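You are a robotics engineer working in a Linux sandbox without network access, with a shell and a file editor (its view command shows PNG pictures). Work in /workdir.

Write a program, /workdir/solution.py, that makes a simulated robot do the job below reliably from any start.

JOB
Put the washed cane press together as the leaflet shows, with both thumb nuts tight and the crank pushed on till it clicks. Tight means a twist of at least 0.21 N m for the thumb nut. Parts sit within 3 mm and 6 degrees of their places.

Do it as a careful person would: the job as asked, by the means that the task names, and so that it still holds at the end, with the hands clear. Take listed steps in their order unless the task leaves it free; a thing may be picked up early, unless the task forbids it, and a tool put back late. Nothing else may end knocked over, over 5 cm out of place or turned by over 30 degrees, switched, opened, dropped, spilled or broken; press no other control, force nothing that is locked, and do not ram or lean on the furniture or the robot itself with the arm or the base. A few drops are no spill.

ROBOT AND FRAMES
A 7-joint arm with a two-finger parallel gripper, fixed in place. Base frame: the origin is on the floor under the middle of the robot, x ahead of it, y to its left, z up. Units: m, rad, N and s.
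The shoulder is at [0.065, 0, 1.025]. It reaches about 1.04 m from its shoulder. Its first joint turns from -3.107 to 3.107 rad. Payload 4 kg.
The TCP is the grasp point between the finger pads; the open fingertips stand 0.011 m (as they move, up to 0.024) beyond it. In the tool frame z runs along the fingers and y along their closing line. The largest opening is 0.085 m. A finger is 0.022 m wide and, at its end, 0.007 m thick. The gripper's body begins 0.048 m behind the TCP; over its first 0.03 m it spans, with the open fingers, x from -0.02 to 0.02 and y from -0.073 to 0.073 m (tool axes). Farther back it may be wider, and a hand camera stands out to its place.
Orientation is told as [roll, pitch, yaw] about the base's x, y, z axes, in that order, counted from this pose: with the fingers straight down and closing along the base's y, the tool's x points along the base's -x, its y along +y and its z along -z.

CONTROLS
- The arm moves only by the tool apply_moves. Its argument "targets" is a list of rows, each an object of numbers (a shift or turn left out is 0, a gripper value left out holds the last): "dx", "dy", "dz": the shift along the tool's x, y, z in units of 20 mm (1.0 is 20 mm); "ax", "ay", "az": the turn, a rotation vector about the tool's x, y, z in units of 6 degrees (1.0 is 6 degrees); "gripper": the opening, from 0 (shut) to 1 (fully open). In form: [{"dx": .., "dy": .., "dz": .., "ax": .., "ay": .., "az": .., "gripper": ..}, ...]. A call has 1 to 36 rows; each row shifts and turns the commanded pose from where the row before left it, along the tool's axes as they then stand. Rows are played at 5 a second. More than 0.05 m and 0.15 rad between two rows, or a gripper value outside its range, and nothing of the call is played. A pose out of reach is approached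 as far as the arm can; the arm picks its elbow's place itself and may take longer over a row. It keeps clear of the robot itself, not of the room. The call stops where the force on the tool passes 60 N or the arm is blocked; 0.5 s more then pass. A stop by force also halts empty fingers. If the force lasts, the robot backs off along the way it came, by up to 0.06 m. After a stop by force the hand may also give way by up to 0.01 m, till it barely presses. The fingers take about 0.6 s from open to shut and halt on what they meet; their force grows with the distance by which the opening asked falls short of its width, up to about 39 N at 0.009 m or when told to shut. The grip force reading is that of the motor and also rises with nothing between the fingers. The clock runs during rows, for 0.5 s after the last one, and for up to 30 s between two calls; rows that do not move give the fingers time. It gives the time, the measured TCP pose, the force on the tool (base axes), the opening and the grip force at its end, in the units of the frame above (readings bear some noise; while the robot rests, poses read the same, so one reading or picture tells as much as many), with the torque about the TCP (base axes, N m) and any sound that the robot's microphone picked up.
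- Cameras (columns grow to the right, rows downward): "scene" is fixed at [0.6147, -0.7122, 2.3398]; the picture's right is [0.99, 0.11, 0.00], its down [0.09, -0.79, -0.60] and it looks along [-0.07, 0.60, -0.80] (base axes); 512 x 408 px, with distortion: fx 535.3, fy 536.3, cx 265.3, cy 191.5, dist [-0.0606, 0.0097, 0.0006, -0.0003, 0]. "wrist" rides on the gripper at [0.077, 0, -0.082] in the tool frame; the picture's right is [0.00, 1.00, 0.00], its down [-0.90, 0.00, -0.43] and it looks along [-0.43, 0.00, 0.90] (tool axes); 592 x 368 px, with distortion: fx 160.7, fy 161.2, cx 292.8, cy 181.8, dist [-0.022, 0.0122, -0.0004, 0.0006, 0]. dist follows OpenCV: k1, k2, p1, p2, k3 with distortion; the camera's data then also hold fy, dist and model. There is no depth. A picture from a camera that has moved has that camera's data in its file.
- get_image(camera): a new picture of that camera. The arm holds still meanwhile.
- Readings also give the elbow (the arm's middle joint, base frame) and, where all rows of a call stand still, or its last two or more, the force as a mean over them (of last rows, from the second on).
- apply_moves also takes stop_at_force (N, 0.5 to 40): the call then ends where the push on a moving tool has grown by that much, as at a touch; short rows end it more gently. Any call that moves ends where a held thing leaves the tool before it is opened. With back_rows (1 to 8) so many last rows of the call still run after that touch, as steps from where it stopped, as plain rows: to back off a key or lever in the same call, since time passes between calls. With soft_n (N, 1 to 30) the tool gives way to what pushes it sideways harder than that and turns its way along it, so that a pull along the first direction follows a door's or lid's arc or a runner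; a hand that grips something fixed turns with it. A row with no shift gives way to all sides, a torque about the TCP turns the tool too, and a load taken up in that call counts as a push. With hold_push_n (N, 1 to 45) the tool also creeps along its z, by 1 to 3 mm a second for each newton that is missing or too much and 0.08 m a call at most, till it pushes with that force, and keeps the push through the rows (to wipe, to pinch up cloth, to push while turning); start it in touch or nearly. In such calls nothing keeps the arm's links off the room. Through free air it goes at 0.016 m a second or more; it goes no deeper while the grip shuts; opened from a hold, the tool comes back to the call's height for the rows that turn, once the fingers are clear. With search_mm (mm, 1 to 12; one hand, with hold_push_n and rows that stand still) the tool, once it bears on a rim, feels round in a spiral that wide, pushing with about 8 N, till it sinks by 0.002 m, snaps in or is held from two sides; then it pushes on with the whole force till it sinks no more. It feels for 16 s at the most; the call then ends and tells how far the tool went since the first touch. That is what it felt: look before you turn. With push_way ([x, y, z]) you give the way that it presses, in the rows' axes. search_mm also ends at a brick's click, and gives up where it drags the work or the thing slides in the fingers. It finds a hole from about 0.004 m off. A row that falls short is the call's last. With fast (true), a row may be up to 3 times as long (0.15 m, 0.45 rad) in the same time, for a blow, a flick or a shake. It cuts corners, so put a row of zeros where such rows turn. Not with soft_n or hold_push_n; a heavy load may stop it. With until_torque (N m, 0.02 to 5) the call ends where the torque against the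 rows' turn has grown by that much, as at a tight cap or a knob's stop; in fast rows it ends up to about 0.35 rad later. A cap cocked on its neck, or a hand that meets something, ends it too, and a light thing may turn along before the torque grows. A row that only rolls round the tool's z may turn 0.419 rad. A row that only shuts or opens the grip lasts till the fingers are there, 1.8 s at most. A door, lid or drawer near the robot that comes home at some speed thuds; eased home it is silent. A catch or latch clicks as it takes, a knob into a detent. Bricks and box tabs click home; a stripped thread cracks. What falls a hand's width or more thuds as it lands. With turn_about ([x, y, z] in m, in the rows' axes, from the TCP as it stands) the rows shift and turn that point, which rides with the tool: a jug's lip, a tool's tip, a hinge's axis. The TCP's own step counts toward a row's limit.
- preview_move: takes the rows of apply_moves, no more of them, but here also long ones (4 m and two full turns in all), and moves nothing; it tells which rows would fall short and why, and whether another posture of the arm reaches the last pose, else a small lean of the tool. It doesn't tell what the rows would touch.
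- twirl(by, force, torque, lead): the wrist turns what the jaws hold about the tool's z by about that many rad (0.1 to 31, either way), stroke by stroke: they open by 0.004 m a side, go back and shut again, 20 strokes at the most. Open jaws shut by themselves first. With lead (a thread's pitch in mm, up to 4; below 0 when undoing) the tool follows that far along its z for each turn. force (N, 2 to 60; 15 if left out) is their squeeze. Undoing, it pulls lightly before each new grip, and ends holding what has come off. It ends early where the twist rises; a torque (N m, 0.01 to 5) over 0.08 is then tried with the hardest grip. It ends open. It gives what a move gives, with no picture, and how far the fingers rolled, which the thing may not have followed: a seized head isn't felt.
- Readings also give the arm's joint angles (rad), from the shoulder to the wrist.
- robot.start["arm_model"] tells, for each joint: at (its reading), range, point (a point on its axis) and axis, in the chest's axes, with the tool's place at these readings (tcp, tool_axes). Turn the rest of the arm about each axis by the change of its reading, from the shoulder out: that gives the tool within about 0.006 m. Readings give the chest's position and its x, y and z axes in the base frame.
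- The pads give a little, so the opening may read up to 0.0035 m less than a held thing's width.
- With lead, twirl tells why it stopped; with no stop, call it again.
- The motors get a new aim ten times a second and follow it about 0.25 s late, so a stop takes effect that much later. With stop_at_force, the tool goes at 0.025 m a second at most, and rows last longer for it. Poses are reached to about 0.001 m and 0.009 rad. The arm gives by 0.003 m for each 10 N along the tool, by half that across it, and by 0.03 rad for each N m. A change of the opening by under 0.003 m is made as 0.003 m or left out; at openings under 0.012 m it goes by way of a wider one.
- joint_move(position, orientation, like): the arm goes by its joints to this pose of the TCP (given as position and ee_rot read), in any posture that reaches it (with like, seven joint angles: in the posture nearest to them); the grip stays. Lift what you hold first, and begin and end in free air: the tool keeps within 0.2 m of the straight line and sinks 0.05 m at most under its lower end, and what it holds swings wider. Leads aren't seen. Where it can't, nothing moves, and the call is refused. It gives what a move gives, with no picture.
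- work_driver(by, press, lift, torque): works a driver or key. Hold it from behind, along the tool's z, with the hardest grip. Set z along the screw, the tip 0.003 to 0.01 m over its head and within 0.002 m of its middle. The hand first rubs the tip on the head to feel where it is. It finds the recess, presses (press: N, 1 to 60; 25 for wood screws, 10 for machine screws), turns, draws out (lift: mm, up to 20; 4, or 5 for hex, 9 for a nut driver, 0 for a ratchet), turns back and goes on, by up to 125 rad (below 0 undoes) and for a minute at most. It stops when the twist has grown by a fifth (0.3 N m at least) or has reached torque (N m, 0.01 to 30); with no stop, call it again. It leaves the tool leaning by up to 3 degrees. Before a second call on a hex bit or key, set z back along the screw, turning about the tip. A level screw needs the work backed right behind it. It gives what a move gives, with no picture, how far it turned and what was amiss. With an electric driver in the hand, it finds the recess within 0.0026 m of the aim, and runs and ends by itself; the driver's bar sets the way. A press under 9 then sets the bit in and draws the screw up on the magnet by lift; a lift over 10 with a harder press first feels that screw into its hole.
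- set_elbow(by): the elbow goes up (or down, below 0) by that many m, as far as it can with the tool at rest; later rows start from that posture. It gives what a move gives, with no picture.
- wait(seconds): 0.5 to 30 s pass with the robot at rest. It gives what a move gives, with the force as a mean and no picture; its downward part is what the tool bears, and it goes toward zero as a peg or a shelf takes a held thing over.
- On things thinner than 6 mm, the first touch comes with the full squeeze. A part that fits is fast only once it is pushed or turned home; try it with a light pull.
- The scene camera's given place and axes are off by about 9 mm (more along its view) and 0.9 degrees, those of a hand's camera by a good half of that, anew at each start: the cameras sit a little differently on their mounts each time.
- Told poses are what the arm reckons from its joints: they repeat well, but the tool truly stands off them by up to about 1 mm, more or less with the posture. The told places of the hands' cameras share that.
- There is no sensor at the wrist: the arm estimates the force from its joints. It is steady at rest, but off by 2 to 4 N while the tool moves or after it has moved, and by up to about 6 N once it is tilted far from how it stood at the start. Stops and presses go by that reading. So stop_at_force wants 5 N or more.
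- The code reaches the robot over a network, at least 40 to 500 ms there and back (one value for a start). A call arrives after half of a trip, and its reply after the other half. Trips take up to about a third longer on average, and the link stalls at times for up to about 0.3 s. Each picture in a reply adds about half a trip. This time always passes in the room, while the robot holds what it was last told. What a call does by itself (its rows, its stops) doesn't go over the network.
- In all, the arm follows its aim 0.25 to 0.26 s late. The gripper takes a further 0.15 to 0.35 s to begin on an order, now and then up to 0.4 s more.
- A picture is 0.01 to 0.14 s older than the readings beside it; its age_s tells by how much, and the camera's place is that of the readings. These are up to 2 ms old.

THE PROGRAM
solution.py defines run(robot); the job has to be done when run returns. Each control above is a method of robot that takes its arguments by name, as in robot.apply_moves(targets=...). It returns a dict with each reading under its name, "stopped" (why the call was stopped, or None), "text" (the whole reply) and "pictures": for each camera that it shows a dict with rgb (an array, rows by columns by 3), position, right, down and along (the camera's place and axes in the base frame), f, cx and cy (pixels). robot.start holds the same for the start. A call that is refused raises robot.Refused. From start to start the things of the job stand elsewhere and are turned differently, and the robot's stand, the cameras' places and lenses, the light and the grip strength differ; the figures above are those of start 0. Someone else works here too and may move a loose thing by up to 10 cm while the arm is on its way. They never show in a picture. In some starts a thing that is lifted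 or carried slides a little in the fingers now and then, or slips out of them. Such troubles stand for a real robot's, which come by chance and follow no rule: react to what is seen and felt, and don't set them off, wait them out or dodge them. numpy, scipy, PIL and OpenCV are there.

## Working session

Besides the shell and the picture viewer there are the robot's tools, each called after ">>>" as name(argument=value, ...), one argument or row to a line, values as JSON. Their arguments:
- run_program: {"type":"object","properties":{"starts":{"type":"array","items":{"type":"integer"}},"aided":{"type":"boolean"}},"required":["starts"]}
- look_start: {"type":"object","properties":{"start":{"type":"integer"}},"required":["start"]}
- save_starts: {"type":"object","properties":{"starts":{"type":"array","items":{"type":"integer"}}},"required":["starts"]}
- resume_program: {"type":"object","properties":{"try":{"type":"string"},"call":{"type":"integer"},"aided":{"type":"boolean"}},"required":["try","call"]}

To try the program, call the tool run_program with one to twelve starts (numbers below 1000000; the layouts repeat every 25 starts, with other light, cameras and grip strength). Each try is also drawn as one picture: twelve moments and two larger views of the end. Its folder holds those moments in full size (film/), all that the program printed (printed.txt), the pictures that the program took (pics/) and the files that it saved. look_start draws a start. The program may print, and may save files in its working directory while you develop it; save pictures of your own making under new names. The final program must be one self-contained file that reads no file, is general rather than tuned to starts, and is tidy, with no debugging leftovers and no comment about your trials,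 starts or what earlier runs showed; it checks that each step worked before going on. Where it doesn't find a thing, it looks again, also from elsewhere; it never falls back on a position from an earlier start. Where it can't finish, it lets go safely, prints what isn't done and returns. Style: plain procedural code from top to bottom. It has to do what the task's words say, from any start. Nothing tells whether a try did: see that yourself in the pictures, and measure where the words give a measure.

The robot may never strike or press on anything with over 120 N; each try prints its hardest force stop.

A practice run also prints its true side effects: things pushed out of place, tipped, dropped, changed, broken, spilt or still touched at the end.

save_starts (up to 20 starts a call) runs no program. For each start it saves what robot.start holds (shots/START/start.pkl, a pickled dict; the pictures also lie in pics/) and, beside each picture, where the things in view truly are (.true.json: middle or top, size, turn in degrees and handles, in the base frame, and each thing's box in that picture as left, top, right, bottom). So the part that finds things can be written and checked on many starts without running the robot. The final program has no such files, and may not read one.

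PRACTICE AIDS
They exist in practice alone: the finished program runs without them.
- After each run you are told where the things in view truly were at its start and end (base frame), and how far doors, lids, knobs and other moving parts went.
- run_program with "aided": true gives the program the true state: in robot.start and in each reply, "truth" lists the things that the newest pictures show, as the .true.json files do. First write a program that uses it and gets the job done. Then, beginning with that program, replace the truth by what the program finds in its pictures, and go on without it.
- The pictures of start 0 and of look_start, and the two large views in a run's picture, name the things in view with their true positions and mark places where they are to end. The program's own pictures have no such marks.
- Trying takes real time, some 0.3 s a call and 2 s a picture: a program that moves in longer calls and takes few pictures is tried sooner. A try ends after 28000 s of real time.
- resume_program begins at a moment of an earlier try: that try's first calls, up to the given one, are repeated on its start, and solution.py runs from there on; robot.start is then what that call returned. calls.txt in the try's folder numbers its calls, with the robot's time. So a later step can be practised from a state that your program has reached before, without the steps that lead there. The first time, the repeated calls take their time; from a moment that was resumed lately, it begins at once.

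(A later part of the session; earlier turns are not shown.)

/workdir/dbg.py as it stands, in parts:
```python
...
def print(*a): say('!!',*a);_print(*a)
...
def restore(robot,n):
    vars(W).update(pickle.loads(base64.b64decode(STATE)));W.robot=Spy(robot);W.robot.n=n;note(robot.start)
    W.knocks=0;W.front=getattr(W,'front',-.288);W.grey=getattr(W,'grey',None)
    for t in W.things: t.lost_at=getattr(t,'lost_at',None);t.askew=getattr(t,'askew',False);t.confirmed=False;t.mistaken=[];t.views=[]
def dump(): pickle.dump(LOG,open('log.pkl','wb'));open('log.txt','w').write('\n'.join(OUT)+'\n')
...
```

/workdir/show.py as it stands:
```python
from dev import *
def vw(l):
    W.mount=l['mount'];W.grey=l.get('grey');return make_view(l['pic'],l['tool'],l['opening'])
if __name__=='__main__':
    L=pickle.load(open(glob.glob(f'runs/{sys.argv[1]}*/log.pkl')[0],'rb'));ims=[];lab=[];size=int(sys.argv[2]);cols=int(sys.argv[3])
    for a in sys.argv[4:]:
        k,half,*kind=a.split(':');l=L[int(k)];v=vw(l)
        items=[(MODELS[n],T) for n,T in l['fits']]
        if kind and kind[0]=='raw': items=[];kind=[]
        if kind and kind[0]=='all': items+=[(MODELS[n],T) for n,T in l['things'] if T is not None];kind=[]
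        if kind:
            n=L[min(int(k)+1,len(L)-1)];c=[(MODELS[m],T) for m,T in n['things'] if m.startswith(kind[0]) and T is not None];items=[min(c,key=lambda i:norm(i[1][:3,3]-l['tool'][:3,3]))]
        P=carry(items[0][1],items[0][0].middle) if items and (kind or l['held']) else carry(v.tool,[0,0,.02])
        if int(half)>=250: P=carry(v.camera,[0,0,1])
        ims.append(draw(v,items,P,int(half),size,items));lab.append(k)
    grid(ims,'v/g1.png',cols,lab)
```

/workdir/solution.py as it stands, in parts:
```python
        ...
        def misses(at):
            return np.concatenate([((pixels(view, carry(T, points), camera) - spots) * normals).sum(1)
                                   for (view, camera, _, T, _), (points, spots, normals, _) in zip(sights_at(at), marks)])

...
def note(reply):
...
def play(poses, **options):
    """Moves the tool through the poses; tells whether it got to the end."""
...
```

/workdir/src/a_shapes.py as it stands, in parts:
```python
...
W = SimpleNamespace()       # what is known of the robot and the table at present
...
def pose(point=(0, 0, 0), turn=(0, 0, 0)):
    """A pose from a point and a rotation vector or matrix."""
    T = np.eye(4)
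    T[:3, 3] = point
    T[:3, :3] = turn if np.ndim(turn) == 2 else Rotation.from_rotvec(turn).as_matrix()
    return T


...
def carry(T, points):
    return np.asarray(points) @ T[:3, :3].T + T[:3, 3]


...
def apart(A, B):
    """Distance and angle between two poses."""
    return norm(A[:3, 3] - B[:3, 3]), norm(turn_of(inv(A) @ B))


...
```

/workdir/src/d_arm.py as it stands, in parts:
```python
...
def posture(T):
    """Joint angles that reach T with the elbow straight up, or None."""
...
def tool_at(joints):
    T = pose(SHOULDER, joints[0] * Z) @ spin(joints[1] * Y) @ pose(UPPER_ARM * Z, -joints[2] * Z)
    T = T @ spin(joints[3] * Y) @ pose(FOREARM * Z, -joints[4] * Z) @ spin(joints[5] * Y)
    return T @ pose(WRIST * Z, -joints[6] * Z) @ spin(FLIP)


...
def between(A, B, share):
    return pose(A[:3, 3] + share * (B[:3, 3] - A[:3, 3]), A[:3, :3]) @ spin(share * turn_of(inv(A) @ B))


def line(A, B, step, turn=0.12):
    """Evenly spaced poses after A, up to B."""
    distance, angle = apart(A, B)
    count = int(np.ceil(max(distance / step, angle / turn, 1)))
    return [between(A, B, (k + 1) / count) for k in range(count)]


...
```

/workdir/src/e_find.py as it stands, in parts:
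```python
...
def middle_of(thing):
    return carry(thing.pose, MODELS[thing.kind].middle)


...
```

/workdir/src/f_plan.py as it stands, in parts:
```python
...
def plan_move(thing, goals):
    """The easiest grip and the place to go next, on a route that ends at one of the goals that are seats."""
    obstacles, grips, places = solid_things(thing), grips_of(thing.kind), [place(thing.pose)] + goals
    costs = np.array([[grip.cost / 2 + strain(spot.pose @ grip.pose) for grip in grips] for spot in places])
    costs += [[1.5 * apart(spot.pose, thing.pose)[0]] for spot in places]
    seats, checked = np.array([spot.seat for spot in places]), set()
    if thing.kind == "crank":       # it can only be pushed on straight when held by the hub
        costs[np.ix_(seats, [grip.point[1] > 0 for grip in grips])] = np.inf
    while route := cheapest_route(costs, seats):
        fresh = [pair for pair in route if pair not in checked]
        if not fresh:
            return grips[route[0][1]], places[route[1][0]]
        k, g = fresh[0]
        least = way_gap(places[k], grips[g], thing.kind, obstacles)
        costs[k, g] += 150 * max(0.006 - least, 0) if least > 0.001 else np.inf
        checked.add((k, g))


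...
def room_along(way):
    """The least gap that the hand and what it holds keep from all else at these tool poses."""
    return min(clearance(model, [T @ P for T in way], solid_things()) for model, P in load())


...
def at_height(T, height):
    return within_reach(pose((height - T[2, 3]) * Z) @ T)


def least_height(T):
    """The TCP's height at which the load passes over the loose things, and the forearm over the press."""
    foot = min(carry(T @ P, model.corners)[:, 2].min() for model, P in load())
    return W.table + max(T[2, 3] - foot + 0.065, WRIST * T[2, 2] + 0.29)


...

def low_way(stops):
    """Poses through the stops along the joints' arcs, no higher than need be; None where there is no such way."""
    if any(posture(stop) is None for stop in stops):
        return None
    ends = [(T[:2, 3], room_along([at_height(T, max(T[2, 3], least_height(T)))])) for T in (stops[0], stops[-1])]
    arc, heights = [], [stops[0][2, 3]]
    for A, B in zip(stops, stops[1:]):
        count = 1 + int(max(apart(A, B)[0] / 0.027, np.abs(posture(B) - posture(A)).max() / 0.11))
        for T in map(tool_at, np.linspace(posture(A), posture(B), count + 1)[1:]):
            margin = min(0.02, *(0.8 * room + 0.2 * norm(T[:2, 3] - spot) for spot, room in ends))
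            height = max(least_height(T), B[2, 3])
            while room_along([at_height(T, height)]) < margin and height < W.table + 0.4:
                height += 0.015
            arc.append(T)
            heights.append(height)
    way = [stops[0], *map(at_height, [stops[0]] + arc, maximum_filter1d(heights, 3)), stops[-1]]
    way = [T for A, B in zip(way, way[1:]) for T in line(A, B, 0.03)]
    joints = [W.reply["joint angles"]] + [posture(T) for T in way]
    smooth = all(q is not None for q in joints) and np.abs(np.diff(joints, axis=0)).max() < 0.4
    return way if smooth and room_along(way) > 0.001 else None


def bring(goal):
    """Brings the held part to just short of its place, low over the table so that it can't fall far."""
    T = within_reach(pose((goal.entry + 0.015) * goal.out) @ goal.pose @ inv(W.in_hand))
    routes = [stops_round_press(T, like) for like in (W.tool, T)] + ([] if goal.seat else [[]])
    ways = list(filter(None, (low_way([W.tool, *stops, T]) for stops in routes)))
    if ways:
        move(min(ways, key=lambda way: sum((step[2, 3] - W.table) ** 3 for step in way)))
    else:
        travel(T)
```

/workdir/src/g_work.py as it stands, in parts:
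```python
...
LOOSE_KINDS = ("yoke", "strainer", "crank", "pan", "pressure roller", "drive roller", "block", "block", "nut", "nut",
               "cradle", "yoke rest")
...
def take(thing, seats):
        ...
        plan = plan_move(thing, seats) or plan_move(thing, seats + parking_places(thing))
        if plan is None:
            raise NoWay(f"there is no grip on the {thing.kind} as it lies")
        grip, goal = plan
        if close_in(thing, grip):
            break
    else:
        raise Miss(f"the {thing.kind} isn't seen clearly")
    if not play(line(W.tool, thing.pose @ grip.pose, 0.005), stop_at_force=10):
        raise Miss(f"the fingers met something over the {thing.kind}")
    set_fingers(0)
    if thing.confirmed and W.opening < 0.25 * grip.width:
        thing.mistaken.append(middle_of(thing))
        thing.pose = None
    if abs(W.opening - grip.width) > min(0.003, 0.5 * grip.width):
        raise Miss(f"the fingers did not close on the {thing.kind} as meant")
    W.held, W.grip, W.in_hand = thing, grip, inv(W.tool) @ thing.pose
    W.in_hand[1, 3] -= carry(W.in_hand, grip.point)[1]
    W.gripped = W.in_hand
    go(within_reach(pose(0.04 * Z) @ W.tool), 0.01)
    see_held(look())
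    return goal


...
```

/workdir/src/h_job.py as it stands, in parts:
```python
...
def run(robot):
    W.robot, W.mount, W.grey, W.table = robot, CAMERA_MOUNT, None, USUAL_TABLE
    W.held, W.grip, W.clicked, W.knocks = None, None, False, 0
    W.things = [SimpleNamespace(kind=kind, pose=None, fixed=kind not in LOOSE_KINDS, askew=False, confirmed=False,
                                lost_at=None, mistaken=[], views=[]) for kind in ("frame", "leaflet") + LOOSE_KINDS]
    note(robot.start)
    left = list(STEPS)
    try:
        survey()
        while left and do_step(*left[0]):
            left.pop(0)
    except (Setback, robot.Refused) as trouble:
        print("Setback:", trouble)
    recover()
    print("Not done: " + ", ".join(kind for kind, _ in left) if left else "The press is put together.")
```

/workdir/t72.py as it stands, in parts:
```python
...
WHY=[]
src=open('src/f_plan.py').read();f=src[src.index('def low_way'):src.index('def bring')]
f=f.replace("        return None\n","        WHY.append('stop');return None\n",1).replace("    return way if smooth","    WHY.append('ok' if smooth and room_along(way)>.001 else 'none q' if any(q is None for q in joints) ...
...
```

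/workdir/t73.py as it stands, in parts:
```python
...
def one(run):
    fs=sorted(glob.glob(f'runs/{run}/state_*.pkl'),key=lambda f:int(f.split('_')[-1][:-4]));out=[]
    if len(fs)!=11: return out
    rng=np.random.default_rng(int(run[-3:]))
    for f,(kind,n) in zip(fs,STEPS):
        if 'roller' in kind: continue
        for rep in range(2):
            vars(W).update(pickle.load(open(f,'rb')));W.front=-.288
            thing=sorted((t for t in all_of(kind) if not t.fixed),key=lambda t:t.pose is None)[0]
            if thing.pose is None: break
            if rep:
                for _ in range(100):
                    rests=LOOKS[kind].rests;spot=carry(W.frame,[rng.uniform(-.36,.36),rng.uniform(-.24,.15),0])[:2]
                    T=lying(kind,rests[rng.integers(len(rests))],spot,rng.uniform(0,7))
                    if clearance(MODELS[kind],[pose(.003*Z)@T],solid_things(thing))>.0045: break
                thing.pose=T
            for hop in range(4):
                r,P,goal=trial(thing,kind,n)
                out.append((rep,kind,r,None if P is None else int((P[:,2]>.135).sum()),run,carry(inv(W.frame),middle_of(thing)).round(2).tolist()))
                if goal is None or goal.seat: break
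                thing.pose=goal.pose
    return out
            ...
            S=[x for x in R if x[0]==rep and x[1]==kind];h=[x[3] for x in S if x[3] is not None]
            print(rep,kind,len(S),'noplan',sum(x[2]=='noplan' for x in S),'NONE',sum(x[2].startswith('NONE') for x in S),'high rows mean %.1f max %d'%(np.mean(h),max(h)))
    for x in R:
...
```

```bash
cd /workdir && python - <<'E'
p='src/f_plan.py';s=open(p).read()
s=s.replace('''        for T in map(tool_at, np.linspace(posture(A), posture(B), count + 1)[1:]):
''','''        for spot, joints in zip(*(np.linspace(*ends, count + 1)[1:] for ends in ((A[:3, 3], B[:3, 3]), (posture(A), posture(B))))):
            T = pose(spot, tool_at(joints)[:3, :3])
''')
old=s[s.index('def low_way'):s.index('def bring')]
new='''def low_way(stops):
    """Poses straight from stop to stop, turned as the joints would turn them and no higher than need be;
    None where there is no such way."""
    if any(posture(stop) is None for stop in stops):
        return None
    ends = [(T[:2, 3], room_along([at_height(T, max(T[2, 3], least_height(T)))])) for T in (stops[0], stops[-1])]
    track, heights = [stops[0]], [stops[0][2, 3]]
    for A, B in zip(stops, stops[1:]):
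        swing = posture(B) - posture(A)
        count = 1 + int(max(apart(A, B)[0] / 0.027, np.abs(swing).max() / 0.11))
        for share in np.arange(1, count + 1) / count:
            T = pose(between(A, B, share)[:3, 3], tool_at(posture(A) + share * swing)[:3, :3])
            margin = min(0.02, *(0.8 * room + 0.2 * norm(T[:2, 3] - spot) for spot, room in ends))
            height = max(least_height(T), B[2, 3])
            while room_along([at_height(T, height)]) < margin and height < W.table + 0.4:
                height += 0.015
            track.append(T)
            heights.append(height)
    way = [stops[0], *map(at_height, track, maximum_filter1d(heights, 3)), stops[-1]]
    way = [T for A, B in zip(way, way[1:]) for T in line(A, B, 0.03)]
    joints = [W.reply["joint angles"]] + [posture(T) for T in way]
    smooth = all(q is not None for q in joints) and np.abs(np.diff(joints, axis=0)).max() < 0.4
    return way if smooth and room_along(way) > 0.001 else None


'''
s=s.replace(old,new)
open(p,'w').write(s)
p='t73.py';s=open(p).read()
s=s.replace("carry(inv(W.frame),middle_of(thing)).round(2).tolist()))","carry(inv(W.frame),middle_of(thing)).round(2).tolist(),0 if P is None else P[:,1].min()-min(P[0,1],P[-1,1],-.17)))")
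s=s.replace("'high rows mean","'front %.3f'%min(x[6] for x in S),'high rows mean")
open(p,'w').write(s)
E
time python t73.py 040 044 039 2>&1 | cut -c1-230
```

```text
0 pan 27 noplan 0 NONE 0 front 0.000 high rows mean 19.4 max 40
0 strainer 27 noplan 0 NONE 0 front 0.000 high rows mean 1.1 max 9
0 block 54 noplan 0 NONE 2 front -0.000 high rows mean 16.2 max 25
0 yoke 27 noplan 0 NONE 1 front 0.000 high rows mean 17.6 max 26
0 nut 54 noplan 0 NONE 0 front 0.000 high rows mean 15.5 max 18
0 crank 29 noplan 0 NONE 0 front 0.000 high rows mean 0.0 max 0
1 pan 28 noplan 0 NONE 0 front -0.006 high rows mean 19.9 max 51
1 strainer 48 noplan 0 NONE 1 front -0.010 high rows mean 0.5 max 10
1 block 77 noplan 2 NONE 20 front -0.000 high rows mean 10.6 max 25
1 yoke 51 noplan 0 NONE 1 front -0.049 high rows mean 16.5 max 33
1 nut 87 noplan 0 NONE 19 front -0.003 high rows mean 11.6 max 53
1 crank 34 noplan 0 NONE 0 front -0.046 high rows mean 6.6 max 35
0 block NONE seat ['jump6@35/42', 'jump6@30/37'] [0.58, 0.71, 0.0, 2.39, -0.33, -0.8, 0.02] [0.78, 0.46, 0.0, 2.26, 0.02, -0.42, -0.01] 165 [0.12, -0.07, 0.02]
0 yoke NONE seat ['jump6@19/37', 'jump6@16/49'] [1.08, 1.18, 0.0, 0.52, -0.09, 1.35, 0.76] [0.38, 0.37, 0.0, 1.87, -0.65, 0.39, 0.94] 149 [-0.39, 0.13, 0.02]
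0 block NONE seat ['jump4@33/51', 'jump4@35/53'] [1.14, 1.1, 0.0, 1.09, 0.99, 1.07, -1.98] [0.49, 0.55, 0.0, 2.05, 0.69, -0.35, -0.46] 150 [-0.07, 0.1, 0.02]
real	5m46.446s
user	11m18.965s
sys	0m0.207s
```

```bash
cd /workdir && python - <<'E'
p='src/f_plan.py';s=open(p).read()
s=s.replace('''    seats, checked = np.array''','''    costs[0] += [1.5 * sum(grip.point is point for point in thing.misses) for grip in grips]
    seats, checked = np.array''')
open(p,'w').write(s)
p='src/g_work.py';s=open(p).read()
s=s.replace('''    if not play(line(W.tool, thing.pose @ grip.pose, 0.005), stop_at_force=10):
''','''    thing.misses.append(grip.point)     # until this pinch has held, others go before it
    if not play(line(W.tool, thing.pose @ grip.pose, 0.005), stop_at_force=10):
''')
s=s.replace('''    W.held, W.grip, W.in_hand = thing, grip, inv(W.tool) @ thing.pose
''','''    W.held, W.grip, W.in_hand, thing.misses = thing, grip, inv(W.tool) @ thing.pose, []
''')
open(p,'w').write(s)
p='src/h_job.py';s=open(p).read()
old=s[s.index('    W.things = [Simple'):s.index('    note(robot.start)')]
s=s.replace(old,'''    W.things = [SimpleNamespace(kind=kind, fixed=kind not in LOOSE_KINDS, pose=None, lost_at=None, askew=False,
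                                confirmed=False, views=[], mistaken=[], misses=[])
                for kind in ("frame", "leaflet") + LOOSE_KINDS]
''')
open(p,'w').write(s)
for p in ('dbg.py','t63.py'):
    s=open(p).read();s=s.replace("t.mistaken=[];","t.mistaken=[];t.misses=[];");open(p,'w').write(s)
E
python build.py && python t45.py && python t72.py | cut -c1-100 && python build.py dbg.py && python -c "import ast;ast.parse(open('solution.py').read());print('ok')"
```

```text
unused globals ['run']
attrs never read []
long lines [(952, 127)]
1797 lines
ok ['ok', 'ok'] [0.028 0.172 0.026]
[[28.0, 172.0, 86.0], [55.0, 171.0, 106.0], [96.0, 168.0, 99.0], [123.0, 167.0, 99.0], [164.0, 164.0
ok ['ok', 'ok', 'ok'] [ 0.141 -0.126  0.011]
[[141.0, -126.0, 76.0], [181.0, -130.0, 76.0], [201.0, -133.0, 79.0], [200.0, -135.0, 119.0], [200.0
ok
```

>>> run_program(
  starts=[186,187,188,189,190,191,192,193,194,195,196,197],
)

```text
start 186: the program ran to its end; ended at 1276 s after 544 calls; force stops 0; side effects: none; picture: runs/048_start186/film.png
truly, at the start (base frame, m): juice pan middle [0.305, 0.249, 0.756], turned -152.0 degrees; pulp strainer middle [0.418, 0.389, 0.766], turned 46.0 degrees; drive roller middle [0.569, 0.116, 0.773], turned 69.0 degrees; bearing block middle [0.153, 0.508, 0.758], turned 97.0 degrees; bearing block middle [0.368, 0.126, 0.758], turned -84.0 degrees; pressure roller middle [0.658, 0.148, 0.773], turned 20.0 degrees; top yoke middle [0.208, 0.672, 0.767], turned -74.0 degrees; thumb nut middle [0.352, 0.441, 0.749], turned 85.0 degrees; thumb nut middle [0.46, 0.555, 0.749], turned 102.0 degrees; press crank middle [0.788, -0.012, 0.753], turned 37.0 degrees
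truly, at the end (base frame, m): juice pan middle [0.508, 0.297, 0.768], turned -45.0 degrees; pulp strainer middle [0.47, 0.257, 0.782], turned -45.0 degrees; drive roller middle [0.54, 0.309, 0.855], turned -135.0 degrees; bearing block middle [0.491, 0.358, 0.881], turned 135.0 degrees; bearing block middle [0.569, 0.28, 0.881], turned -45.0 degrees; pressure roller middle [0.53, 0.318, 0.908], turned 45.0 degrees; top yoke middle [0.531, 0.317, 0.945], turned 135.0 degrees; thumb nut middle [0.472, 0.337, 0.955], turned 50.0 degrees; thumb nut middle [0.589, 0.299, 0.955], turned 46.0 degrees; press crank middle [0.619, 0.229, 0.814], turned -136.0 degrees; roller cradle middle [0.61, 0.138, 0.749], turned -78.0 degrees; leaflet middle [0.885, 0.246, 0.873], turned -43.0 degrees
The press is put together.

start 187: the simulator could not run this start; take another

start 188: the simulator could not run this start; take another

start 189: the program ran to its end; ended at 1162 s after 512 calls; force stops 0; side effects: none; picture: runs/048_start189/film.png
truly, at the start (base frame, m): juice pan middle [0.223, 0.397, 0.756], turned 12.0 degrees; pulp strainer middle [0.473, 0.599, 0.766], turned -42.0 degrees; drive roller middle [0.516, 0.209, 0.773], turned 98.0 degrees; bearing block middle [0.405, 0.5, 0.758], turned 4.0 degrees; bearing block middle [0.325, 0.249, 0.758], turned -150.0 degrees; pressure roller middle [0.579, 0.28, 0.773], turned 49.0 degrees; top yoke middle [0.267, 0.677, 0.77], turned -29.0 degrees; thumb nut middle [0.191, 0.576, 0.749], turned 79.0 degrees; thumb nut middle [0.376, 0.551, 0.749], turned -52.0 degrees; press crank middle [0.591, 0.009, 0.753], turned 58.0 degrees; roller cradle middle [0.543, 0.25,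 0.749], turned -50.0 degrees
truly, at the end (base frame, m): juice pan middle [0.439, 0.367, 0.768], turned -45.0 degrees; pulp strainer middle [0.401, 0.327, 0.782], turned -45.0 degrees; drive roller middle [0.469, 0.38, 0.855], turned -135.0 degrees; bearing block middle [0.499, 0.35, 0.881], turned 135.0 degrees; pressure roller middle [0.459, 0.389, 0.908], turned 45.0 degrees; top yoke middle [0.46, 0.388, 0.945], turned 135.0 degrees; thumb nut middle [0.401, 0.408, 0.955], turned 15.0 degrees; thumb nut middle [0.518, 0.37, 0.955], turned -78.0 degrees; press crank middle [0.548, 0.3, 0.814], turned -136.0 degrees; roller cradle middle [0.542, 0.249, 0.749], turned -50.0 degrees; leaflet middle [0.802, 0.388, 0.873], turned -31.0 degrees
The press is put together.

start 190: the simulator could not run this start; take another

start 191: the program ran to its end; ended at 1143 s after 512 calls; force stops 0; side effects: none; picture: runs/048_start191/film.png
truly, at the start (base frame, m): juice pan middle [0.297, 0.326, 0.756], turned -123.0 degrees; pulp strainer middle [0.551, 0.459, 0.766], turned 134.0 degrees; drive roller middle [0.542, 0.099, 0.773], turned 105.0 degrees; bearing block middle [0.153, 0.425, 0.758], turned 80.0 degrees; bearing block middle [0.378, 0.152, 0.758], turned -143.0 degrees; pressure roller middle [0.595, 0.178, 0.773], turned 57.0 degrees; top yoke middle [0.123, 0.595, 0.767], turned -154.0 degrees; thumb nut middle [0.361, 0.485, 0.749], turned -23.0 degrees; thumb nut middle [0.489, 0.645, 0.749], turned 102.0 degrees; press crank middle [0.696, -0.007, 0.753], turned 35.0 degrees; roller cradle middle [0.563, 0.143, 0.749], turned -42.0 degrees
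truly, at the end (base frame, m): juice pan middle [0.509, 0.298, 0.768], turned -45.0 degrees; pulp strainer middle [0.469, 0.259, 0.782], turned 135.0 degrees; drive roller middle [0.54, 0.31, 0.855], turned -135.0 degrees; bearing block middle [0.491, 0.357, 0.881], turned 135.0 degrees; bearing block middle [0.569, 0.28, 0.881], turned -45.0 degrees; pressure roller middle [0.53, 0.318, 0.908], turned 45.0 degrees; top yoke middle [0.53, 0.317, 0.945], turned 135.0 degrees; thumb nut middle [0.472, 0.337, 0.955], turned -49.0 degrees; thumb nut middle [0.589, 0.299, 0.955], turned 46.0 degrees; press crank middle [0.619, 0.229, 0.814], turned -135.0 degrees; roller cradle middle [0.562, 0.142, 0.749], turned -42.0 degrees; leaflet middle [0.902, 0.198, 0.873], turned -62.0 degrees
The press is put together.

start 192: the program ran to its end; ended at 1140 s after 505 calls; force stops 0; side effects: none; picture: runs/048_start192/film.png
truly, at the start (base frame, m): juice pan middle [0.385, 0.16, 0.756], turned -83.0 degrees; pulp strainer middle [0.369, 0.036, 0.766], turned -141.0 degrees; drive roller middle [0.482, -0.298, 0.773], turned 40.0 degrees; bearing block middle [0.365, -0.316, 0.758], turned -60.0 degrees; bearing block middle [0.344, -0.099, 0.758], turned 107.0 degrees; pressure roller middle [0.575, -0.314, 0.773], turned -9.0 degrees; top yoke middle [0.623, 0.133, 0.766], turned -102.0 degrees; thumb nut middle [0.544, 0.003, 0.749], turned -171.0 degrees; thumb nut middle [0.5, 0.317, 0.749], turned -100.0 degrees; press crank middle [0.505, -0.504, 0.753], turned 23.0 degrees
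truly, at the end (base frame, m): juice pan middle [0.519, -0.1, 0.768], turned -90.0 degrees; pulp strainer middle [0.463, -0.1, 0.782], turned 90.0 degrees; drive roller middle [0.549, -0.113, 0.855], turned -180.0 degrees; bearing block middle [0.55, -0.155, 0.881], turned -90.0 degrees; pressure roller middle [0.55, -0.1, 0.908], turned 0.0 degrees; top yoke middle [0.55, -0.1, 0.945], turned -90.0 degrees; thumb nut middle [0.522, -0.045, 0.955], turned 29.0 degrees; thumb nut middle [0.578, -0.155, 0.955], turned -163.0 degrees; press crank middle [0.551, -0.225, 0.814], turned 0.0 degrees; roller cradle middle [0.529, -0.3, 0.749], turned -108.0 degrees; leaflet middle [0.774, -0.314, 0.873], turned -93.0 degrees
Setback: the strainer left the fingers
The press is put together.

start 193: the program ran to its end; ended at 1477 s after 583 calls; force stops 0; side effects: none; picture: runs/048_start193/film.png
truly, at the start (base frame, m): juice pan middle [0.413, -0.06, 0.756], turned -91.0 degrees; pulp strainer middle [0.605, 0.013, 0.766], turned -37.0 degrees; drive roller middle [0.495, -0.38, 0.773], turned 55.0 degrees; bearing block middle [0.301, -0.276, 0.758], turned 149.0 degrees; bearing block middle [0.323, -0.153, 0.758], turned 33.0 degrees; pressure roller middle [0.589, -0.372, 0.773], turned 6.0 degrees; top yoke middle [0.381, 0.168, 0.767], turned -96.0 degrees; thumb nut middle [0.592, 0.247, 0.749], turned 139.0 degrees; thumb nut middle [0.647, -0.136, 0.749], turned 160.0 degrees; press crank middle [0.476, -0.563, 0.753], turned -36.0 degrees
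truly, at the end (base frame, m): juice pan middle [0.521, -0.201, 0.768], turned -90.0 degrees; pulp strainer middle [0.466, -0.2, 0.782], turned -90.0 degrees; drive roller middle [0.55, -0.213, 0.855], turned -180.0 degrees; bearing block middle [0.55, -0.255, 0.881], turned -90.0 degrees; pressure roller middle [0.55, -0.199, 0.908], turned 0.0 degrees; top yoke middle [0.55, -0.2, 0.945], turned 90.0 degrees; thumb nut middle [0.578, -0.255, 0.955], turned 72.0 degrees; thumb nut middle [0.522, -0.145, 0.955], turned 113.0 degrees; press crank middle [0.549, -0.325, 0.814], turned 180.0 degrees; roller cradle middle [0.541, -0.369, 0.749], turned -93.0 degrees; leaflet middle [0.778, -0.468, 0.873], turned -84.0 degrees
Setback: the strainer left the fingers
Setback: the yoke left the fingers
Setback: the crank left the fingers
The press is put together.

start 194: the program ran to its end; ended at 1828 s after 849 calls; force stops 0; side effects: none; picture: runs/048_start194/film.png
truly, at the start (base frame, m): juice pan middle [0.37, 0.344, 0.756], turned 161.0 degrees; pulp strainer middle [0.547, 0.495, 0.766], turned 80.0 degrees; drive roller middle [0.705, 0.114, 0.773], turned 138.0 degrees; bearing block middle [0.559, 0.08, 0.758], turned -96.0 degrees; bearing block middle [0.451, 0.093, 0.758], turned 51.0 degrees; pressure roller middle [0.707, 0.209, 0.773], turned 89.0 degrees; top yoke middle [0.369, 0.692, 0.767], turned 106.0 degrees; thumb nut middle [0.266, 0.414, 0.749], turned -70.0 degrees; thumb nut middle [0.134, 0.461, 0.749], turned 106.0 degrees; press crank middle [0.752, -0.097, 0.753], turned 67.0 degrees
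truly, at the end (base frame, m): juice pan middle [0.389, 0.38, 0.756], turned -120.0 degrees; pulp strainer middle [0.547, 0.495, 0.766], turned 80.0 degrees; drive roller middle [0.705, 0.114, 0.773], turned 138.0 degrees; bearing block middle [0.559, 0.08, 0.758], turned -96.0 degrees; bearing block middle [0.451, 0.093, 0.758], turned 51.0 degrees; pressure roller middle [0.707, 0.209, 0.773], turned 89.0 degrees; top yoke middle [0.369, 0.692, 0.767], turned 106.0 degrees; thumb nut middle [0.266, 0.414, 0.749], turned -70.0 degrees; thumb nut middle [0.134, 0.461, 0.749], turned 106.0 degrees; press crank middle [0.752, -0.097, 0.753], turned 67.0 degrees; yoke rest middle [0.329, 0.534, 0.752], turned -45.0 degrees
Setback: the pan doesn't go into its place
Setback: the pan has slid too far in the fingers
Setback: the pan has slid too far in the fingers
Setback: the pan has slid too far in the fingers
Setback: the pan doesn't go into its place
Setback: the pan has slid too far in the fingers
Setback: the pan has slid too far in the fingers
Setback: the pan has slid too far in the fingers
Setback: the pan has slid too far in the fingers
Setback: the pan has slid too far in the fingers
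Setback: the pan doesn't go into its place
Setback: the pan has slid too far in the fingers
Not done: pan, strainer, drive roller, block, block, pressure roller, yoke, nut, nut, crank

start 195: the program ran to its end; ended at 1157 s after 537 calls; force stops 0; side effects: none; picture: runs/048_start195/film.png
truly, at the start (base frame, m): juice pan middle [0.388, 0.091, 0.756], turned -22.0 degrees; pulp strainer middle [0.682, 0.049, 0.766], turned -165.0 degrees; drive roller middle [0.578, -0.258, 0.773], turned 44.0 degrees; bearing block middle [0.442, -0.151, 0.758], turned 68.0 degrees; bearing block middle [0.369, -0.065, 0.758], turned 130.0 degrees; pressure roller middle [0.673, -0.267, 0.773], turned -5.0 degrees; top yoke middle [0.688, 0.368, 0.767], turned -47.0 degrees; thumb nut middle [0.383, 0.412, 0.749], turned 167.0 degrees; thumb nut middle [0.416, 0.266, 0.749], turned 167.0 degrees; press crank middle [0.412, -0.402, 0.753], turned 10.0 degrees
truly, at the end (base frame, m): juice pan middle [0.521, -0.05, 0.768], turned -89.0 degrees; pulp strainer middle [0.465, -0.051, 0.782], turned 90.0 degrees; drive roller middle [0.55, -0.063, 0.855], turned -180.0 degrees; bearing block middle [0.55, -0.104, 0.881], turned 90.0 degrees; pressure roller middle [0.551, -0.05, 0.908], turned 180.0 degrees; top yoke middle [0.551, -0.05, 0.945], turned -90.0 degrees; thumb nut middle [0.578, -0.105, 0.955], turned 105.0 degrees; thumb nut middle [0.522, 0.005, 0.955], turned 126.0 degrees; press crank middle [0.552, -0.175, 0.814], turned 0.0 degrees; roller cradle middle [0.625, -0.255, 0.749], turned -104.0 degrees; leaflet middle [0.846, -0.341, 0.873], turned -88.0 degrees
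The press is put together.

start 196: the program ran to its end; ended at 1268 s after 532 calls; force stops 0; side effects: none; picture: runs/048_start196/film.png
truly, at the start (base frame, m): juice pan middle [0.446, -0.029, 0.756], turned -112.0 degrees; pulp strainer middle [0.721, -0.052, 0.766], turned -73.0 degrees; drive roller middle [0.56, -0.467, 0.773], turned 33.0 degrees; bearing block middle [0.395, -0.256, 0.758], turned 178.0 degrees; bearing block middle [0.358, -0.338, 0.758], turned 1.0 degrees; pressure roller middle [0.651, -0.494, 0.773], turned -16.0 degrees; top yoke middle [0.513, 0.218, 0.767], turned -178.0 degrees; thumb nut middle [0.581, 0.01, 0.749], turned -45.0 degrees; thumb nut middle [0.403, 0.189, 0.749], turned -70.0 degrees; press crank middle [0.499, -0.63, 0.753], turned -11.0 degrees
truly, at the end (base frame, m): juice pan middle [0.521, -0.251, 0.768], turned -90.0 degrees; pulp strainer middle [0.466, -0.252, 0.782], turned -90.0 degrees; drive roller middle [0.55, -0.263, 0.855], turned -180.0 degrees; bearing block middle [0.55, -0.195, 0.881], turned -90.0 degrees; bearing block middle [0.55, -0.305, 0.881], turned 90.0 degrees; pressure roller middle [0.55, -0.25, 0.908], turned -180.0 degrees; top yoke middle [0.55, -0.251, 0.945], turned 90.0 degrees; thumb nut middle [0.522, -0.195, 0.955], turned -92.0 degrees; thumb nut middle [0.578, -0.305, 0.955], turned -145.0 degrees; press crank middle [0.55, -0.375, 0.814], turned 179.0 degrees; roller cradle middle [0.608, -0.473, 0.749], turned -115.0 degrees; leaflet middle [0.838, -0.553, 0.873], turned -94.0 degrees
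The press is put together.

start 197: the simulator could not run this start; take another
```

```bash
cd /workdir && head -60 runs/048_start194/log.txt | cut -c1-210; ls runs | tail -14
```

```text
  search [1, 2, 3, 4, 5, 6, 7, 8, 9, 10] False [('yoke', 0.69), ('strain', 0.63), ('crank', 0.73), ('pan', 0.58), ('pressu', 0.6), ('drive ', 0.53), ('block', 0.74), ('block', 0.74), ('nut', 0.84), ('nut', 0.69
== pan 34 t 77.5
  plan pan ([0.0, -84.0, 22.0], [0.0, 1.0, 0.0], 'lean 12/12', True, '[0.0, -29.6, 12.0][0.0, 0.0, -0.0]')
  close_in[11..12] True -
  held[13] #48 0.64 moved [0.2, 0.2, 0.8] [0.3, -0.0, -0.3] open 2.7 -
  bring #48..49 6.0s off 0.8 mm 0.3 deg dq 0.17
  held[14] #51 0.69 moved [-0.0, -0.5, 0.5] [-0.3, 0.3, 0.0] open 2.7 -
  held[15] #54 0.70 moved [0.1, -0.1, -0.0] [0.0, -0.0, -0.0] open 2.7 -
  #62 apply_moves {'stop_at_force': 6} stopped in row 7: the force on the tool changed by as much as was aske [1.3, 0.9, 2.8] {}
  #63 apply_moves {'hold_push_n': 8, 'search_mm': 4}  [0.6, -1.7, 6.8] {'the tool went since the first touch': [-0.0019, 0.0023, -0.0008]}
  #64 apply_moves {'stop_at_force': 6} stopped in row 8: the force on the tool changed by as much as was aske [2.2, -0.7, 1.6] {}
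  held[16] #66 0.60 moved [0.2, -0.1, -0.9] [-0.2, -0.5, -0.0] open 3.2 -
  held[17] #70 0.70 moved [-0.1, 0.3, 0.9] [0.2, 0.8, 0.0] open 2.7 -
  held[18] #75 0.69 moved [0.0, -0.1, -0.1] [-0.0, 0.0, 0.0] open 2.7 -
  #82 apply_moves {'stop_at_force': 6} stopped in row 7: the force on the tool changed by as much as was aske [2.1, 0.3, 2.1] {}
  #83 apply_moves {'hold_push_n': 8, 'search_mm': 4}  [2.6, 0.5, 5.7] {'the tool went since the first touch': [-0.001, 0.0028, -0.0019]}
  #84 apply_moves {'stop_at_force': 6} stopped in row 6: the force on the tool changed by as much as was aske [1.3, -0.1, 1.4] {}
  held[19] #86 0.49 moved [-0.2, 0.1, -0.2] [-0.1, 0.4, 0.2] open 2.7 -
  held[20] #90 0.70 moved [0.3, -0.2, -0.1] [0.1, -0.3, -0.2] open 2.7 -
  held[21] #93 0.69 moved [0.2, 1.1, -0.6] [0.3, 0.2, 0.1] open 2.7 -
  #101 apply_moves {'stop_at_force': 6} stopped in row 7: the force on the tool changed by as much as was aske [1.1, 0.3, 1.6] {}
  #102 apply_moves {'hold_push_n': 8, 'search_mm': 4}  [2.8, -0.3, 3.7] {'the tool went since the first touch': [-0.006, 0.0016, -0.0011]}
  #103 apply_moves {'stop_at_force': 6} stopped in row 6: the force on the tool changed by as much as was aske [4.0, 0.5, -0.6] {}
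  held[22] #105 0.51 moved [-0.5, -0.7, -0.8] [-0.6, 0.2, 0.3] open 3.2 -
  held[23] #109 0.65 WIDE [-0.1, -0.2, 6.6] [-0.2, 0.4, -0.4] open 2.7 -
  held[24] #112 0.68 moved [0.1, -0.1, -0.1] [-0.0, 0.1, -0.1] open 2.7 -
  #121 apply_moves {'stop_at_force': 6} stopped in row 5: the force on the tool changed by as much as was aske [0.0, -0.1, -0.3] {}
  #122 apply_moves {'hold_push_n': 8, 'search_mm': 4}  [-0.8, -1.5, 5.6] {'the tool went since the first touch': [-0.0026, 0.0044, -0.0027]}
  #123 apply_moves {'stop_at_force': 6} stopped in row 12: the force on the tool changed by as much as was ask [1.2, -0.5, 2.5] {}
  held[25] #125 0.51 moved [-0.3, 0.3, -1.5] [-0.3, 0.4, 0.4] open 2.7 -
!! Setback: the pan doesn't go into its place
  bring #127..128 9.1s off 0.8 mm 0.2 deg dq 0.27
  held[26] #130 0.54 moved [0.9, -0.5, 1.9] [0.3, -0.6, -0.6] open 2.7 -
  held[27] #135 0.55 moved [-0.0, 0.0, 0.0] [-0.0, 0.0, 0.0] open 2.7 -
  #140 apply_moves {'stop_at_force': 6} stopped in row 14: the force on the tool changed by as much as was ask [1.4, -0.5, 0.0] {}
  held[28] #142 0.60 moved [0.3, 0.1, -0.6] [-0.3, 0.5, 0.1] open 2.7 -
  put [-0.7, 1.7, -1.9][0.5, 0.4, -0.2]
  plan pan ([0.0, -84.0, 22.0], [0.0, 1.0, 0.0], 'lean 12/12', True, '[0.0, -29.6, 12.0][0.0, 0.0, -0.0]')
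  close_in[29..30] True -
  held[31] #163 0.65 moved [-0.4, 0.6, 1.3] [0.2, -1.2, 0.1] open 2.7 -
  bring #163..165 12.7s off 2.1 mm 0.3 deg dq 0.53
  held[32] #167 0.70 moved [-0.1, -0.0, 0.1] [0.0, 2.0, 0.0] open 2.7 -
!! Setback: the pan has slid too far in the fingers
  bring #167..170 8.2s off 2.4 mm 0.2 deg dq 0.04
  held[33] #172 0.65 moved [-0.3, -0.0, 0.7] [-0.0, -0.7, -0.1] open 2.7 -
  held[34] #177 0.66 moved [0.0, -0.0, -0.0] [-0.0, 0.0, -0.0] open 2.7 -
  #182 apply_moves {'stop_at_force': 6} stopped in row 10: the force on the tool changed by as much as was ask [1.8, -1.0, -0.5] {}
  held[35] #184 0.67 moved [0.1, 0.1, -0.6] [0.0, 0.1, -0.1] open 2.7 -
  put [-0.2, 0.4, -0.6][0.0, 0.1, 0.2]
  plan pan ([0.0, -84.0, 22.0], [0.0, 1.0, 0.0], 'lean 12/12', True, '[0.0, -29.6, 12.0][0.0, 0.0, -0.0]')
  close_in[36..37] True -
  held[38] #205 0.66 moved [-0.2, 0.6, 2.3] [0.3, 0.7, -0.0] open 2.7 -
  bring #205..206 8.2s off 0.8 mm 0.3 deg dq 0.38
  held[39] #208 0.65 moved [-0.0, -0.9, 0.0] [-0.4, 0.0, -0.1] open 2.7 -
  held[40] #211 0.66 moved [-0.0, 0.1, 0.1] [0.0, -0.1, 0.0] open 2.7 -
  #219 apply_moves {'stop_at_force': 6} stopped in row 11: the force on the tool changed by as much as was ask [0.0, 1.6, 1.6] {}
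  #220 apply_moves {'hold_push_n': 8, 'search_mm': 4}  [-1.7, 2.7, 4.5] {'the tool went since the first touch': [0.0033, 0.0036, -0.0021]}
  #222 apply_moves {'stop_at_force': 6} stopped in row 10: the force on the tool changed by as much as was ask [-1.4, -0.1, 5.7] {}
  held[41] #224 0.63 moved [-1.0, 0.4, -1.0] [-0.0, -0.2, 0.8] open 3.2 -
  held[42] #228 0.62 moved [-0.0, -0.2, 4.8] [0.1, -0.8, -0.8] open 2.7 -
047_start4
047_start9
048_start186
048_start187
048_start188
048_start189
048_start190
048_start191
048_start192
048_start193
048_start194
048_start195
048_start196
048_start197
```

```bash
cd /workdir && python rep.py 048 | grep -v "^  bring" | cut -c1-180 | awk '/## 048_start194/{f=1} /## 048_start195/{f=0} !f' | grep -v "^== " | head -70
```

```text
## 048_start186
  plan crank None
  plan crank ([7.0, 0.0, 0.0], [0.0, 1.0, 0.0], 'lean 0/0', False, '[321.9, -67.7, 13.0][0.0, -0.0, -15.0]')
  crank[87] -0.1 mm 5.4 deg -
  crank[88] -0.0 mm -0.8 deg -
!! The press is put together.
## 048_start189
  close_in[53..54] False -
  crank[83] -1.4 mm 4.1 deg -
  crank[84] -1.0 mm -0.6 deg -
!! The press is put together.
## 048_start191
  held[44] #215 0.23 moved [0.0, 0.0, 0.0] [-0.0, -0.0, -0.0] open 22.9 -
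  crank[81] -0.8 mm 5.3 deg -
  crank[82] -0.9 mm -1.3 deg -
!! The press is put together.
## 048_start192
!! lost at [ -1. -86.  87.]
!! Setback: the strainer left the fingers
  crank[81] -0.8 mm 2.2 deg -
!! The press is put together.
## 048_start193
  #101 apply_moves {'stop_at_force': 9} stopped in row 6: the force on the tool changed by as much as was aske [-0.1, -1.3, 1.3] {}
!! Setback: the strainer left the fingers
  held[32] #153 0.35 moved [-0.1, 0.6, 0.1] [-0.0, 0.2, -0.3] open 47.7 -
  #282 apply_moves {} stopped in row 34: the held thing left the tool; the commanded pose is [0.8, 0.0, 1.9] {}
!! lost at [-190.    0.   93.]
!! Setback: the yoke left the fingers
  found at [([-195.0, 16.0, 25.0], 29)]
  search [58 59 60] True [yoke* 0.72]
  #528 apply_moves {} stopped in row 5: the held thing left the tool; the commanded pose is  [0.0, 0.7, 0.3] {}
!! Setback: the crank left the fingers
  found at [([362.0, -77.0, 13.0], 0)]
  search [88 89 90] True [crank 0.75]
  crank[96] 0.1 mm -1.2 deg -
!! The press is put together.
## 048_start195
  held[37] #182 0.29 moved [0.0, 0.0, 0.0] [0.0, 0.0, 0.0] open 22.7 -
  seated[45] False 0.68 [2.3, -8.2, 9.6][0.1, 0.2, 0.2] -
  crank[84] -0.4 mm 6.0 deg -
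  crank[85] -0.8 mm 2.2 deg -
!! The press is put together.
## 048_start196
  #307 apply_moves {'hold_push_n': 8, 'search_mm': 4} stopped in row 3: it sank and bears again, or is held from two sides;  [-1.5, 1.4, 1.6] {'the tool went since the first touch'
  plan crank None
  plan crank ([7.0, 0.0, 0.0], [0.0, 1.0, 0.0], 'lean 0/0', False, '[252.2, -109.7, 13.1][-0.0, -0.0, 149.9]')
  crank[87] -0.4 mm 6.5 deg -
  crank[88] -0.8 mm -0.6 deg -
!! The press is put together.
```

```bash
cd /workdir && python show.py 048_start194 400 3 12:250:raw 13:250 14:250 15:250 16:250 16:250:raw; grep -c . runs/048_start194/log.txt; grep "Setback\|^  plan\|  bring" runs/048_start194/log.txt | cut -c1-120 | sed -n '1,24p'; ls runs/048_start187; cat runs/048_start187/printed.txt | head
```

```text
248
  plan pan ([0.0, -84.0, 22.0], [0.0, 1.0, 0.0], 'lean 12/12', True, '[0.0, -29.6, 12.0][0.0, 0.0, -0.0]')
  bring #48..49 6.0s off 0.8 mm 0.3 deg dq 0.17
!! Setback: the pan doesn't go into its place
  bring #127..128 9.1s off 0.8 mm 0.2 deg dq 0.27
  plan pan ([0.0, -84.0, 22.0], [0.0, 1.0, 0.0], 'lean 12/12', True, '[0.0, -29.6, 12.0][0.0, 0.0, -0.0]')
  bring #163..165 12.7s off 2.1 mm 0.3 deg dq 0.53
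!! Setback: the pan has slid too far in the fingers
  bring #167..170 8.2s off 2.4 mm 0.2 deg dq 0.04
  plan pan ([0.0, -84.0, 22.0], [0.0, 1.0, 0.0], 'lean 12/12', True, '[0.0, -29.6, 12.0][0.0, 0.0, -0.0]')
  bring #205..206 8.2s off 0.8 mm 0.3 deg dq 0.38
!! Setback: the pan has slid too far in the fingers
  bring #251..254 10.0s off 0.6 mm 0.4 deg dq 0.02
  plan pan ([0.0, -84.0, 22.0], [0.0, 1.0, 0.0], 'lean 12/12', True, '[0.0, -29.6, 12.0][0.0, 0.0, -0.0]')
  bring #285..287 12.9s off 1.7 mm 0.3 deg dq 0.52
!! Setback: the pan has slid too far in the fingers
  bring #289..292 10.3s off 0.6 mm 0.2 deg dq 0.03
  plan pan ([0.0, -84.0, 22.0], [0.0, 1.0, 0.0], 'lean 12/12', True, '[0.0, -29.6, 12.0][0.0, 0.0, -0.0]')
  bring #323..325 13.2s off 1.2 mm 0.3 deg dq 0.54
!! Setback: the pan doesn't go into its place
  bring #412..415 9.4s off 1.9 mm 0.2 deg dq 0.05
  plan pan ([0.0, -84.0, 22.0], [0.0, 1.0, 0.0], 'lean 12/12', True, '[0.0, -29.6, 12.0][0.0, 0.0, -0.0]')
  bring #445..447 12.8s off 1.3 mm 0.3 deg dq 0.50
!! Setback: the pan has slid too far in the fingers
  bring #449..452 10.0s off 1.7 mm 0.4 deg dq 0.02
pics
printed.txt
solution.py
state_104.pkl
state_137.pkl
state_274.pkl
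state_34.pkl
state_72.pkl
Setback: the block left the fingers
Setback: the block left the fingers
```

View /workdir/v/g1.png

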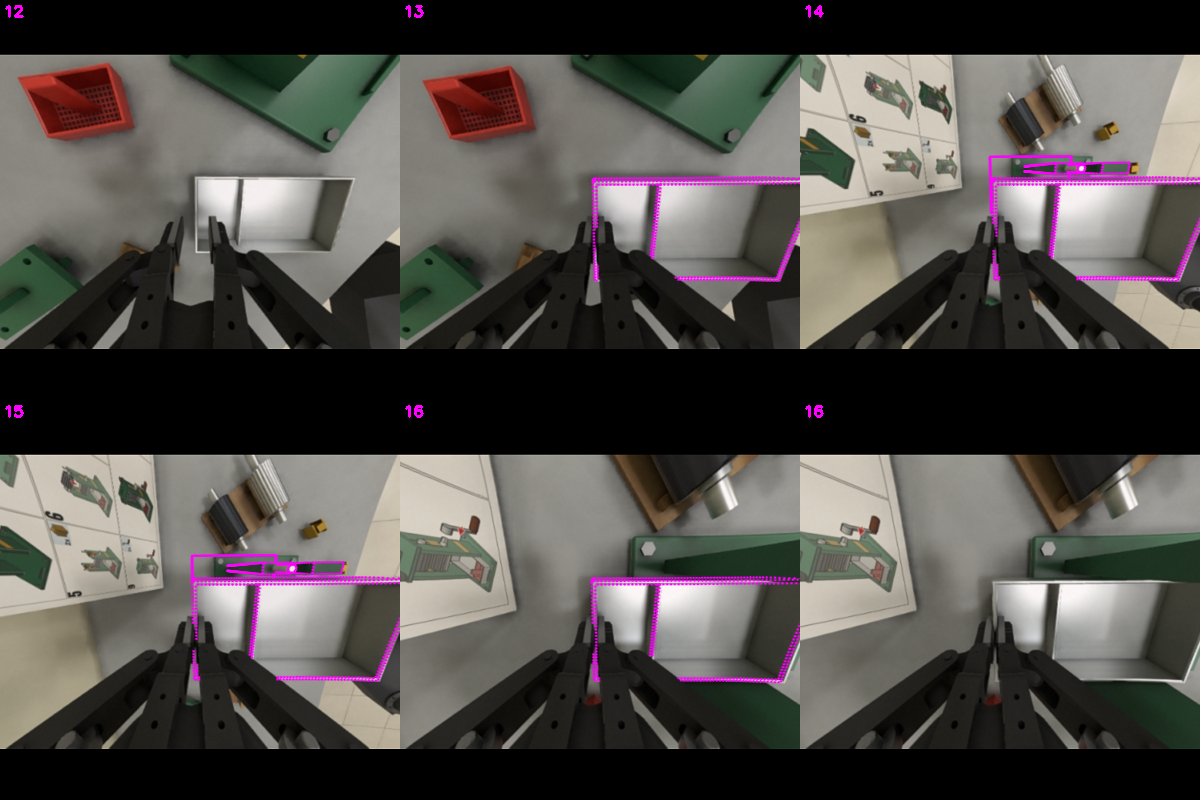

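```bash
cd /workdir && for s in 186 187 188 189 190 191 197; do echo "== $s: $(ls runs/048_start$s | grep state | sort -t_ -k2 -n | tr '\n' ' ')"; stat -c '%y %n' runs/048_start$s/solution.py $(ls -t runs/048_start$s/state* runs/048_start$s/printed.txt 2>/dev/null| head -1) | cut -c12-19,36-; ls runs/048_start$s/pics | wc -l; cat runs/048_start$s/printed.txt | head -5; done; df -h /workdir | tail -1; free -m | head -2; du -sh runs
```

```text
== 186: state_34.pkl state_73.pkl state_107.pkl state_141.pkl state_180.pkl state_213.pkl state_249.pkl state_286.pkl state_368.pkl state_453.pkl state_544.pkl 
14:58:01 runs/048_start186/solution.py
15:28:43 runs/048_start186/state_544.pkl
182
The press is put together.
== 187: state_34.pkl state_72.pkl state_104.pkl state_137.pkl state_274.pkl 
14:57:57 runs/048_start187/solution.py
15:07:56 runs/048_start187/state_274.pkl
124
Setback: the block left the fingers
Setback: the block left the fingers
== 188: state_34.pkl state_74.pkl state_108.pkl state_142.pkl state_248.pkl state_285.pkl 
14:57:46 runs/048_start188/solution.py
15:07:50 runs/048_start188/state_285.pkl
128
Setback: the block left the fingers
== 189: state_33.pkl state_74.pkl state_110.pkl state_145.pkl state_181.pkl state_214.pkl state_248.pkl state_297.pkl state_376.pkl state_455.pkl state_512.pkl 
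14:57:34 runs/048_start189/solution.py
15:26:59 runs/048_start189/state_512.pkl
174
The press is put together.
== 190: state_51.pkl state_90.pkl state_124.pkl state_162.pkl state_229.pkl state_267.pkl 
14:57:46 runs/048_start190/solution.py
15:07:35 runs/048_start190/state_267.pkl
132
Setback: the block left the fingers
== 191: state_33.pkl state_74.pkl state_110.pkl state_149.pkl state_183.pkl state_219.pkl state_254.pkl state_290.pkl state_372.pkl state_454.pkl state_512.pkl 
14:58:00 runs/048_start191/solution.py
15:27:15 runs/048_start191/state_512.pkl
170
The press is put together.
== 197: state_34.pkl state_72.pkl state_139.pkl state_174.pkl state_211.pkl state_246.pkl state_280.pkl 
14:57:35 runs/048_start197/solution.py
15:07:59 runs/048_start197/state_280.pkl
124
Setback: the strainer left the fingers
/dev/vda        252G   12G   70G  15% /
               total        used        free      shared  buff/cache   available
Mem:            3984         370        3437          13         420        3614
11G	runs
```

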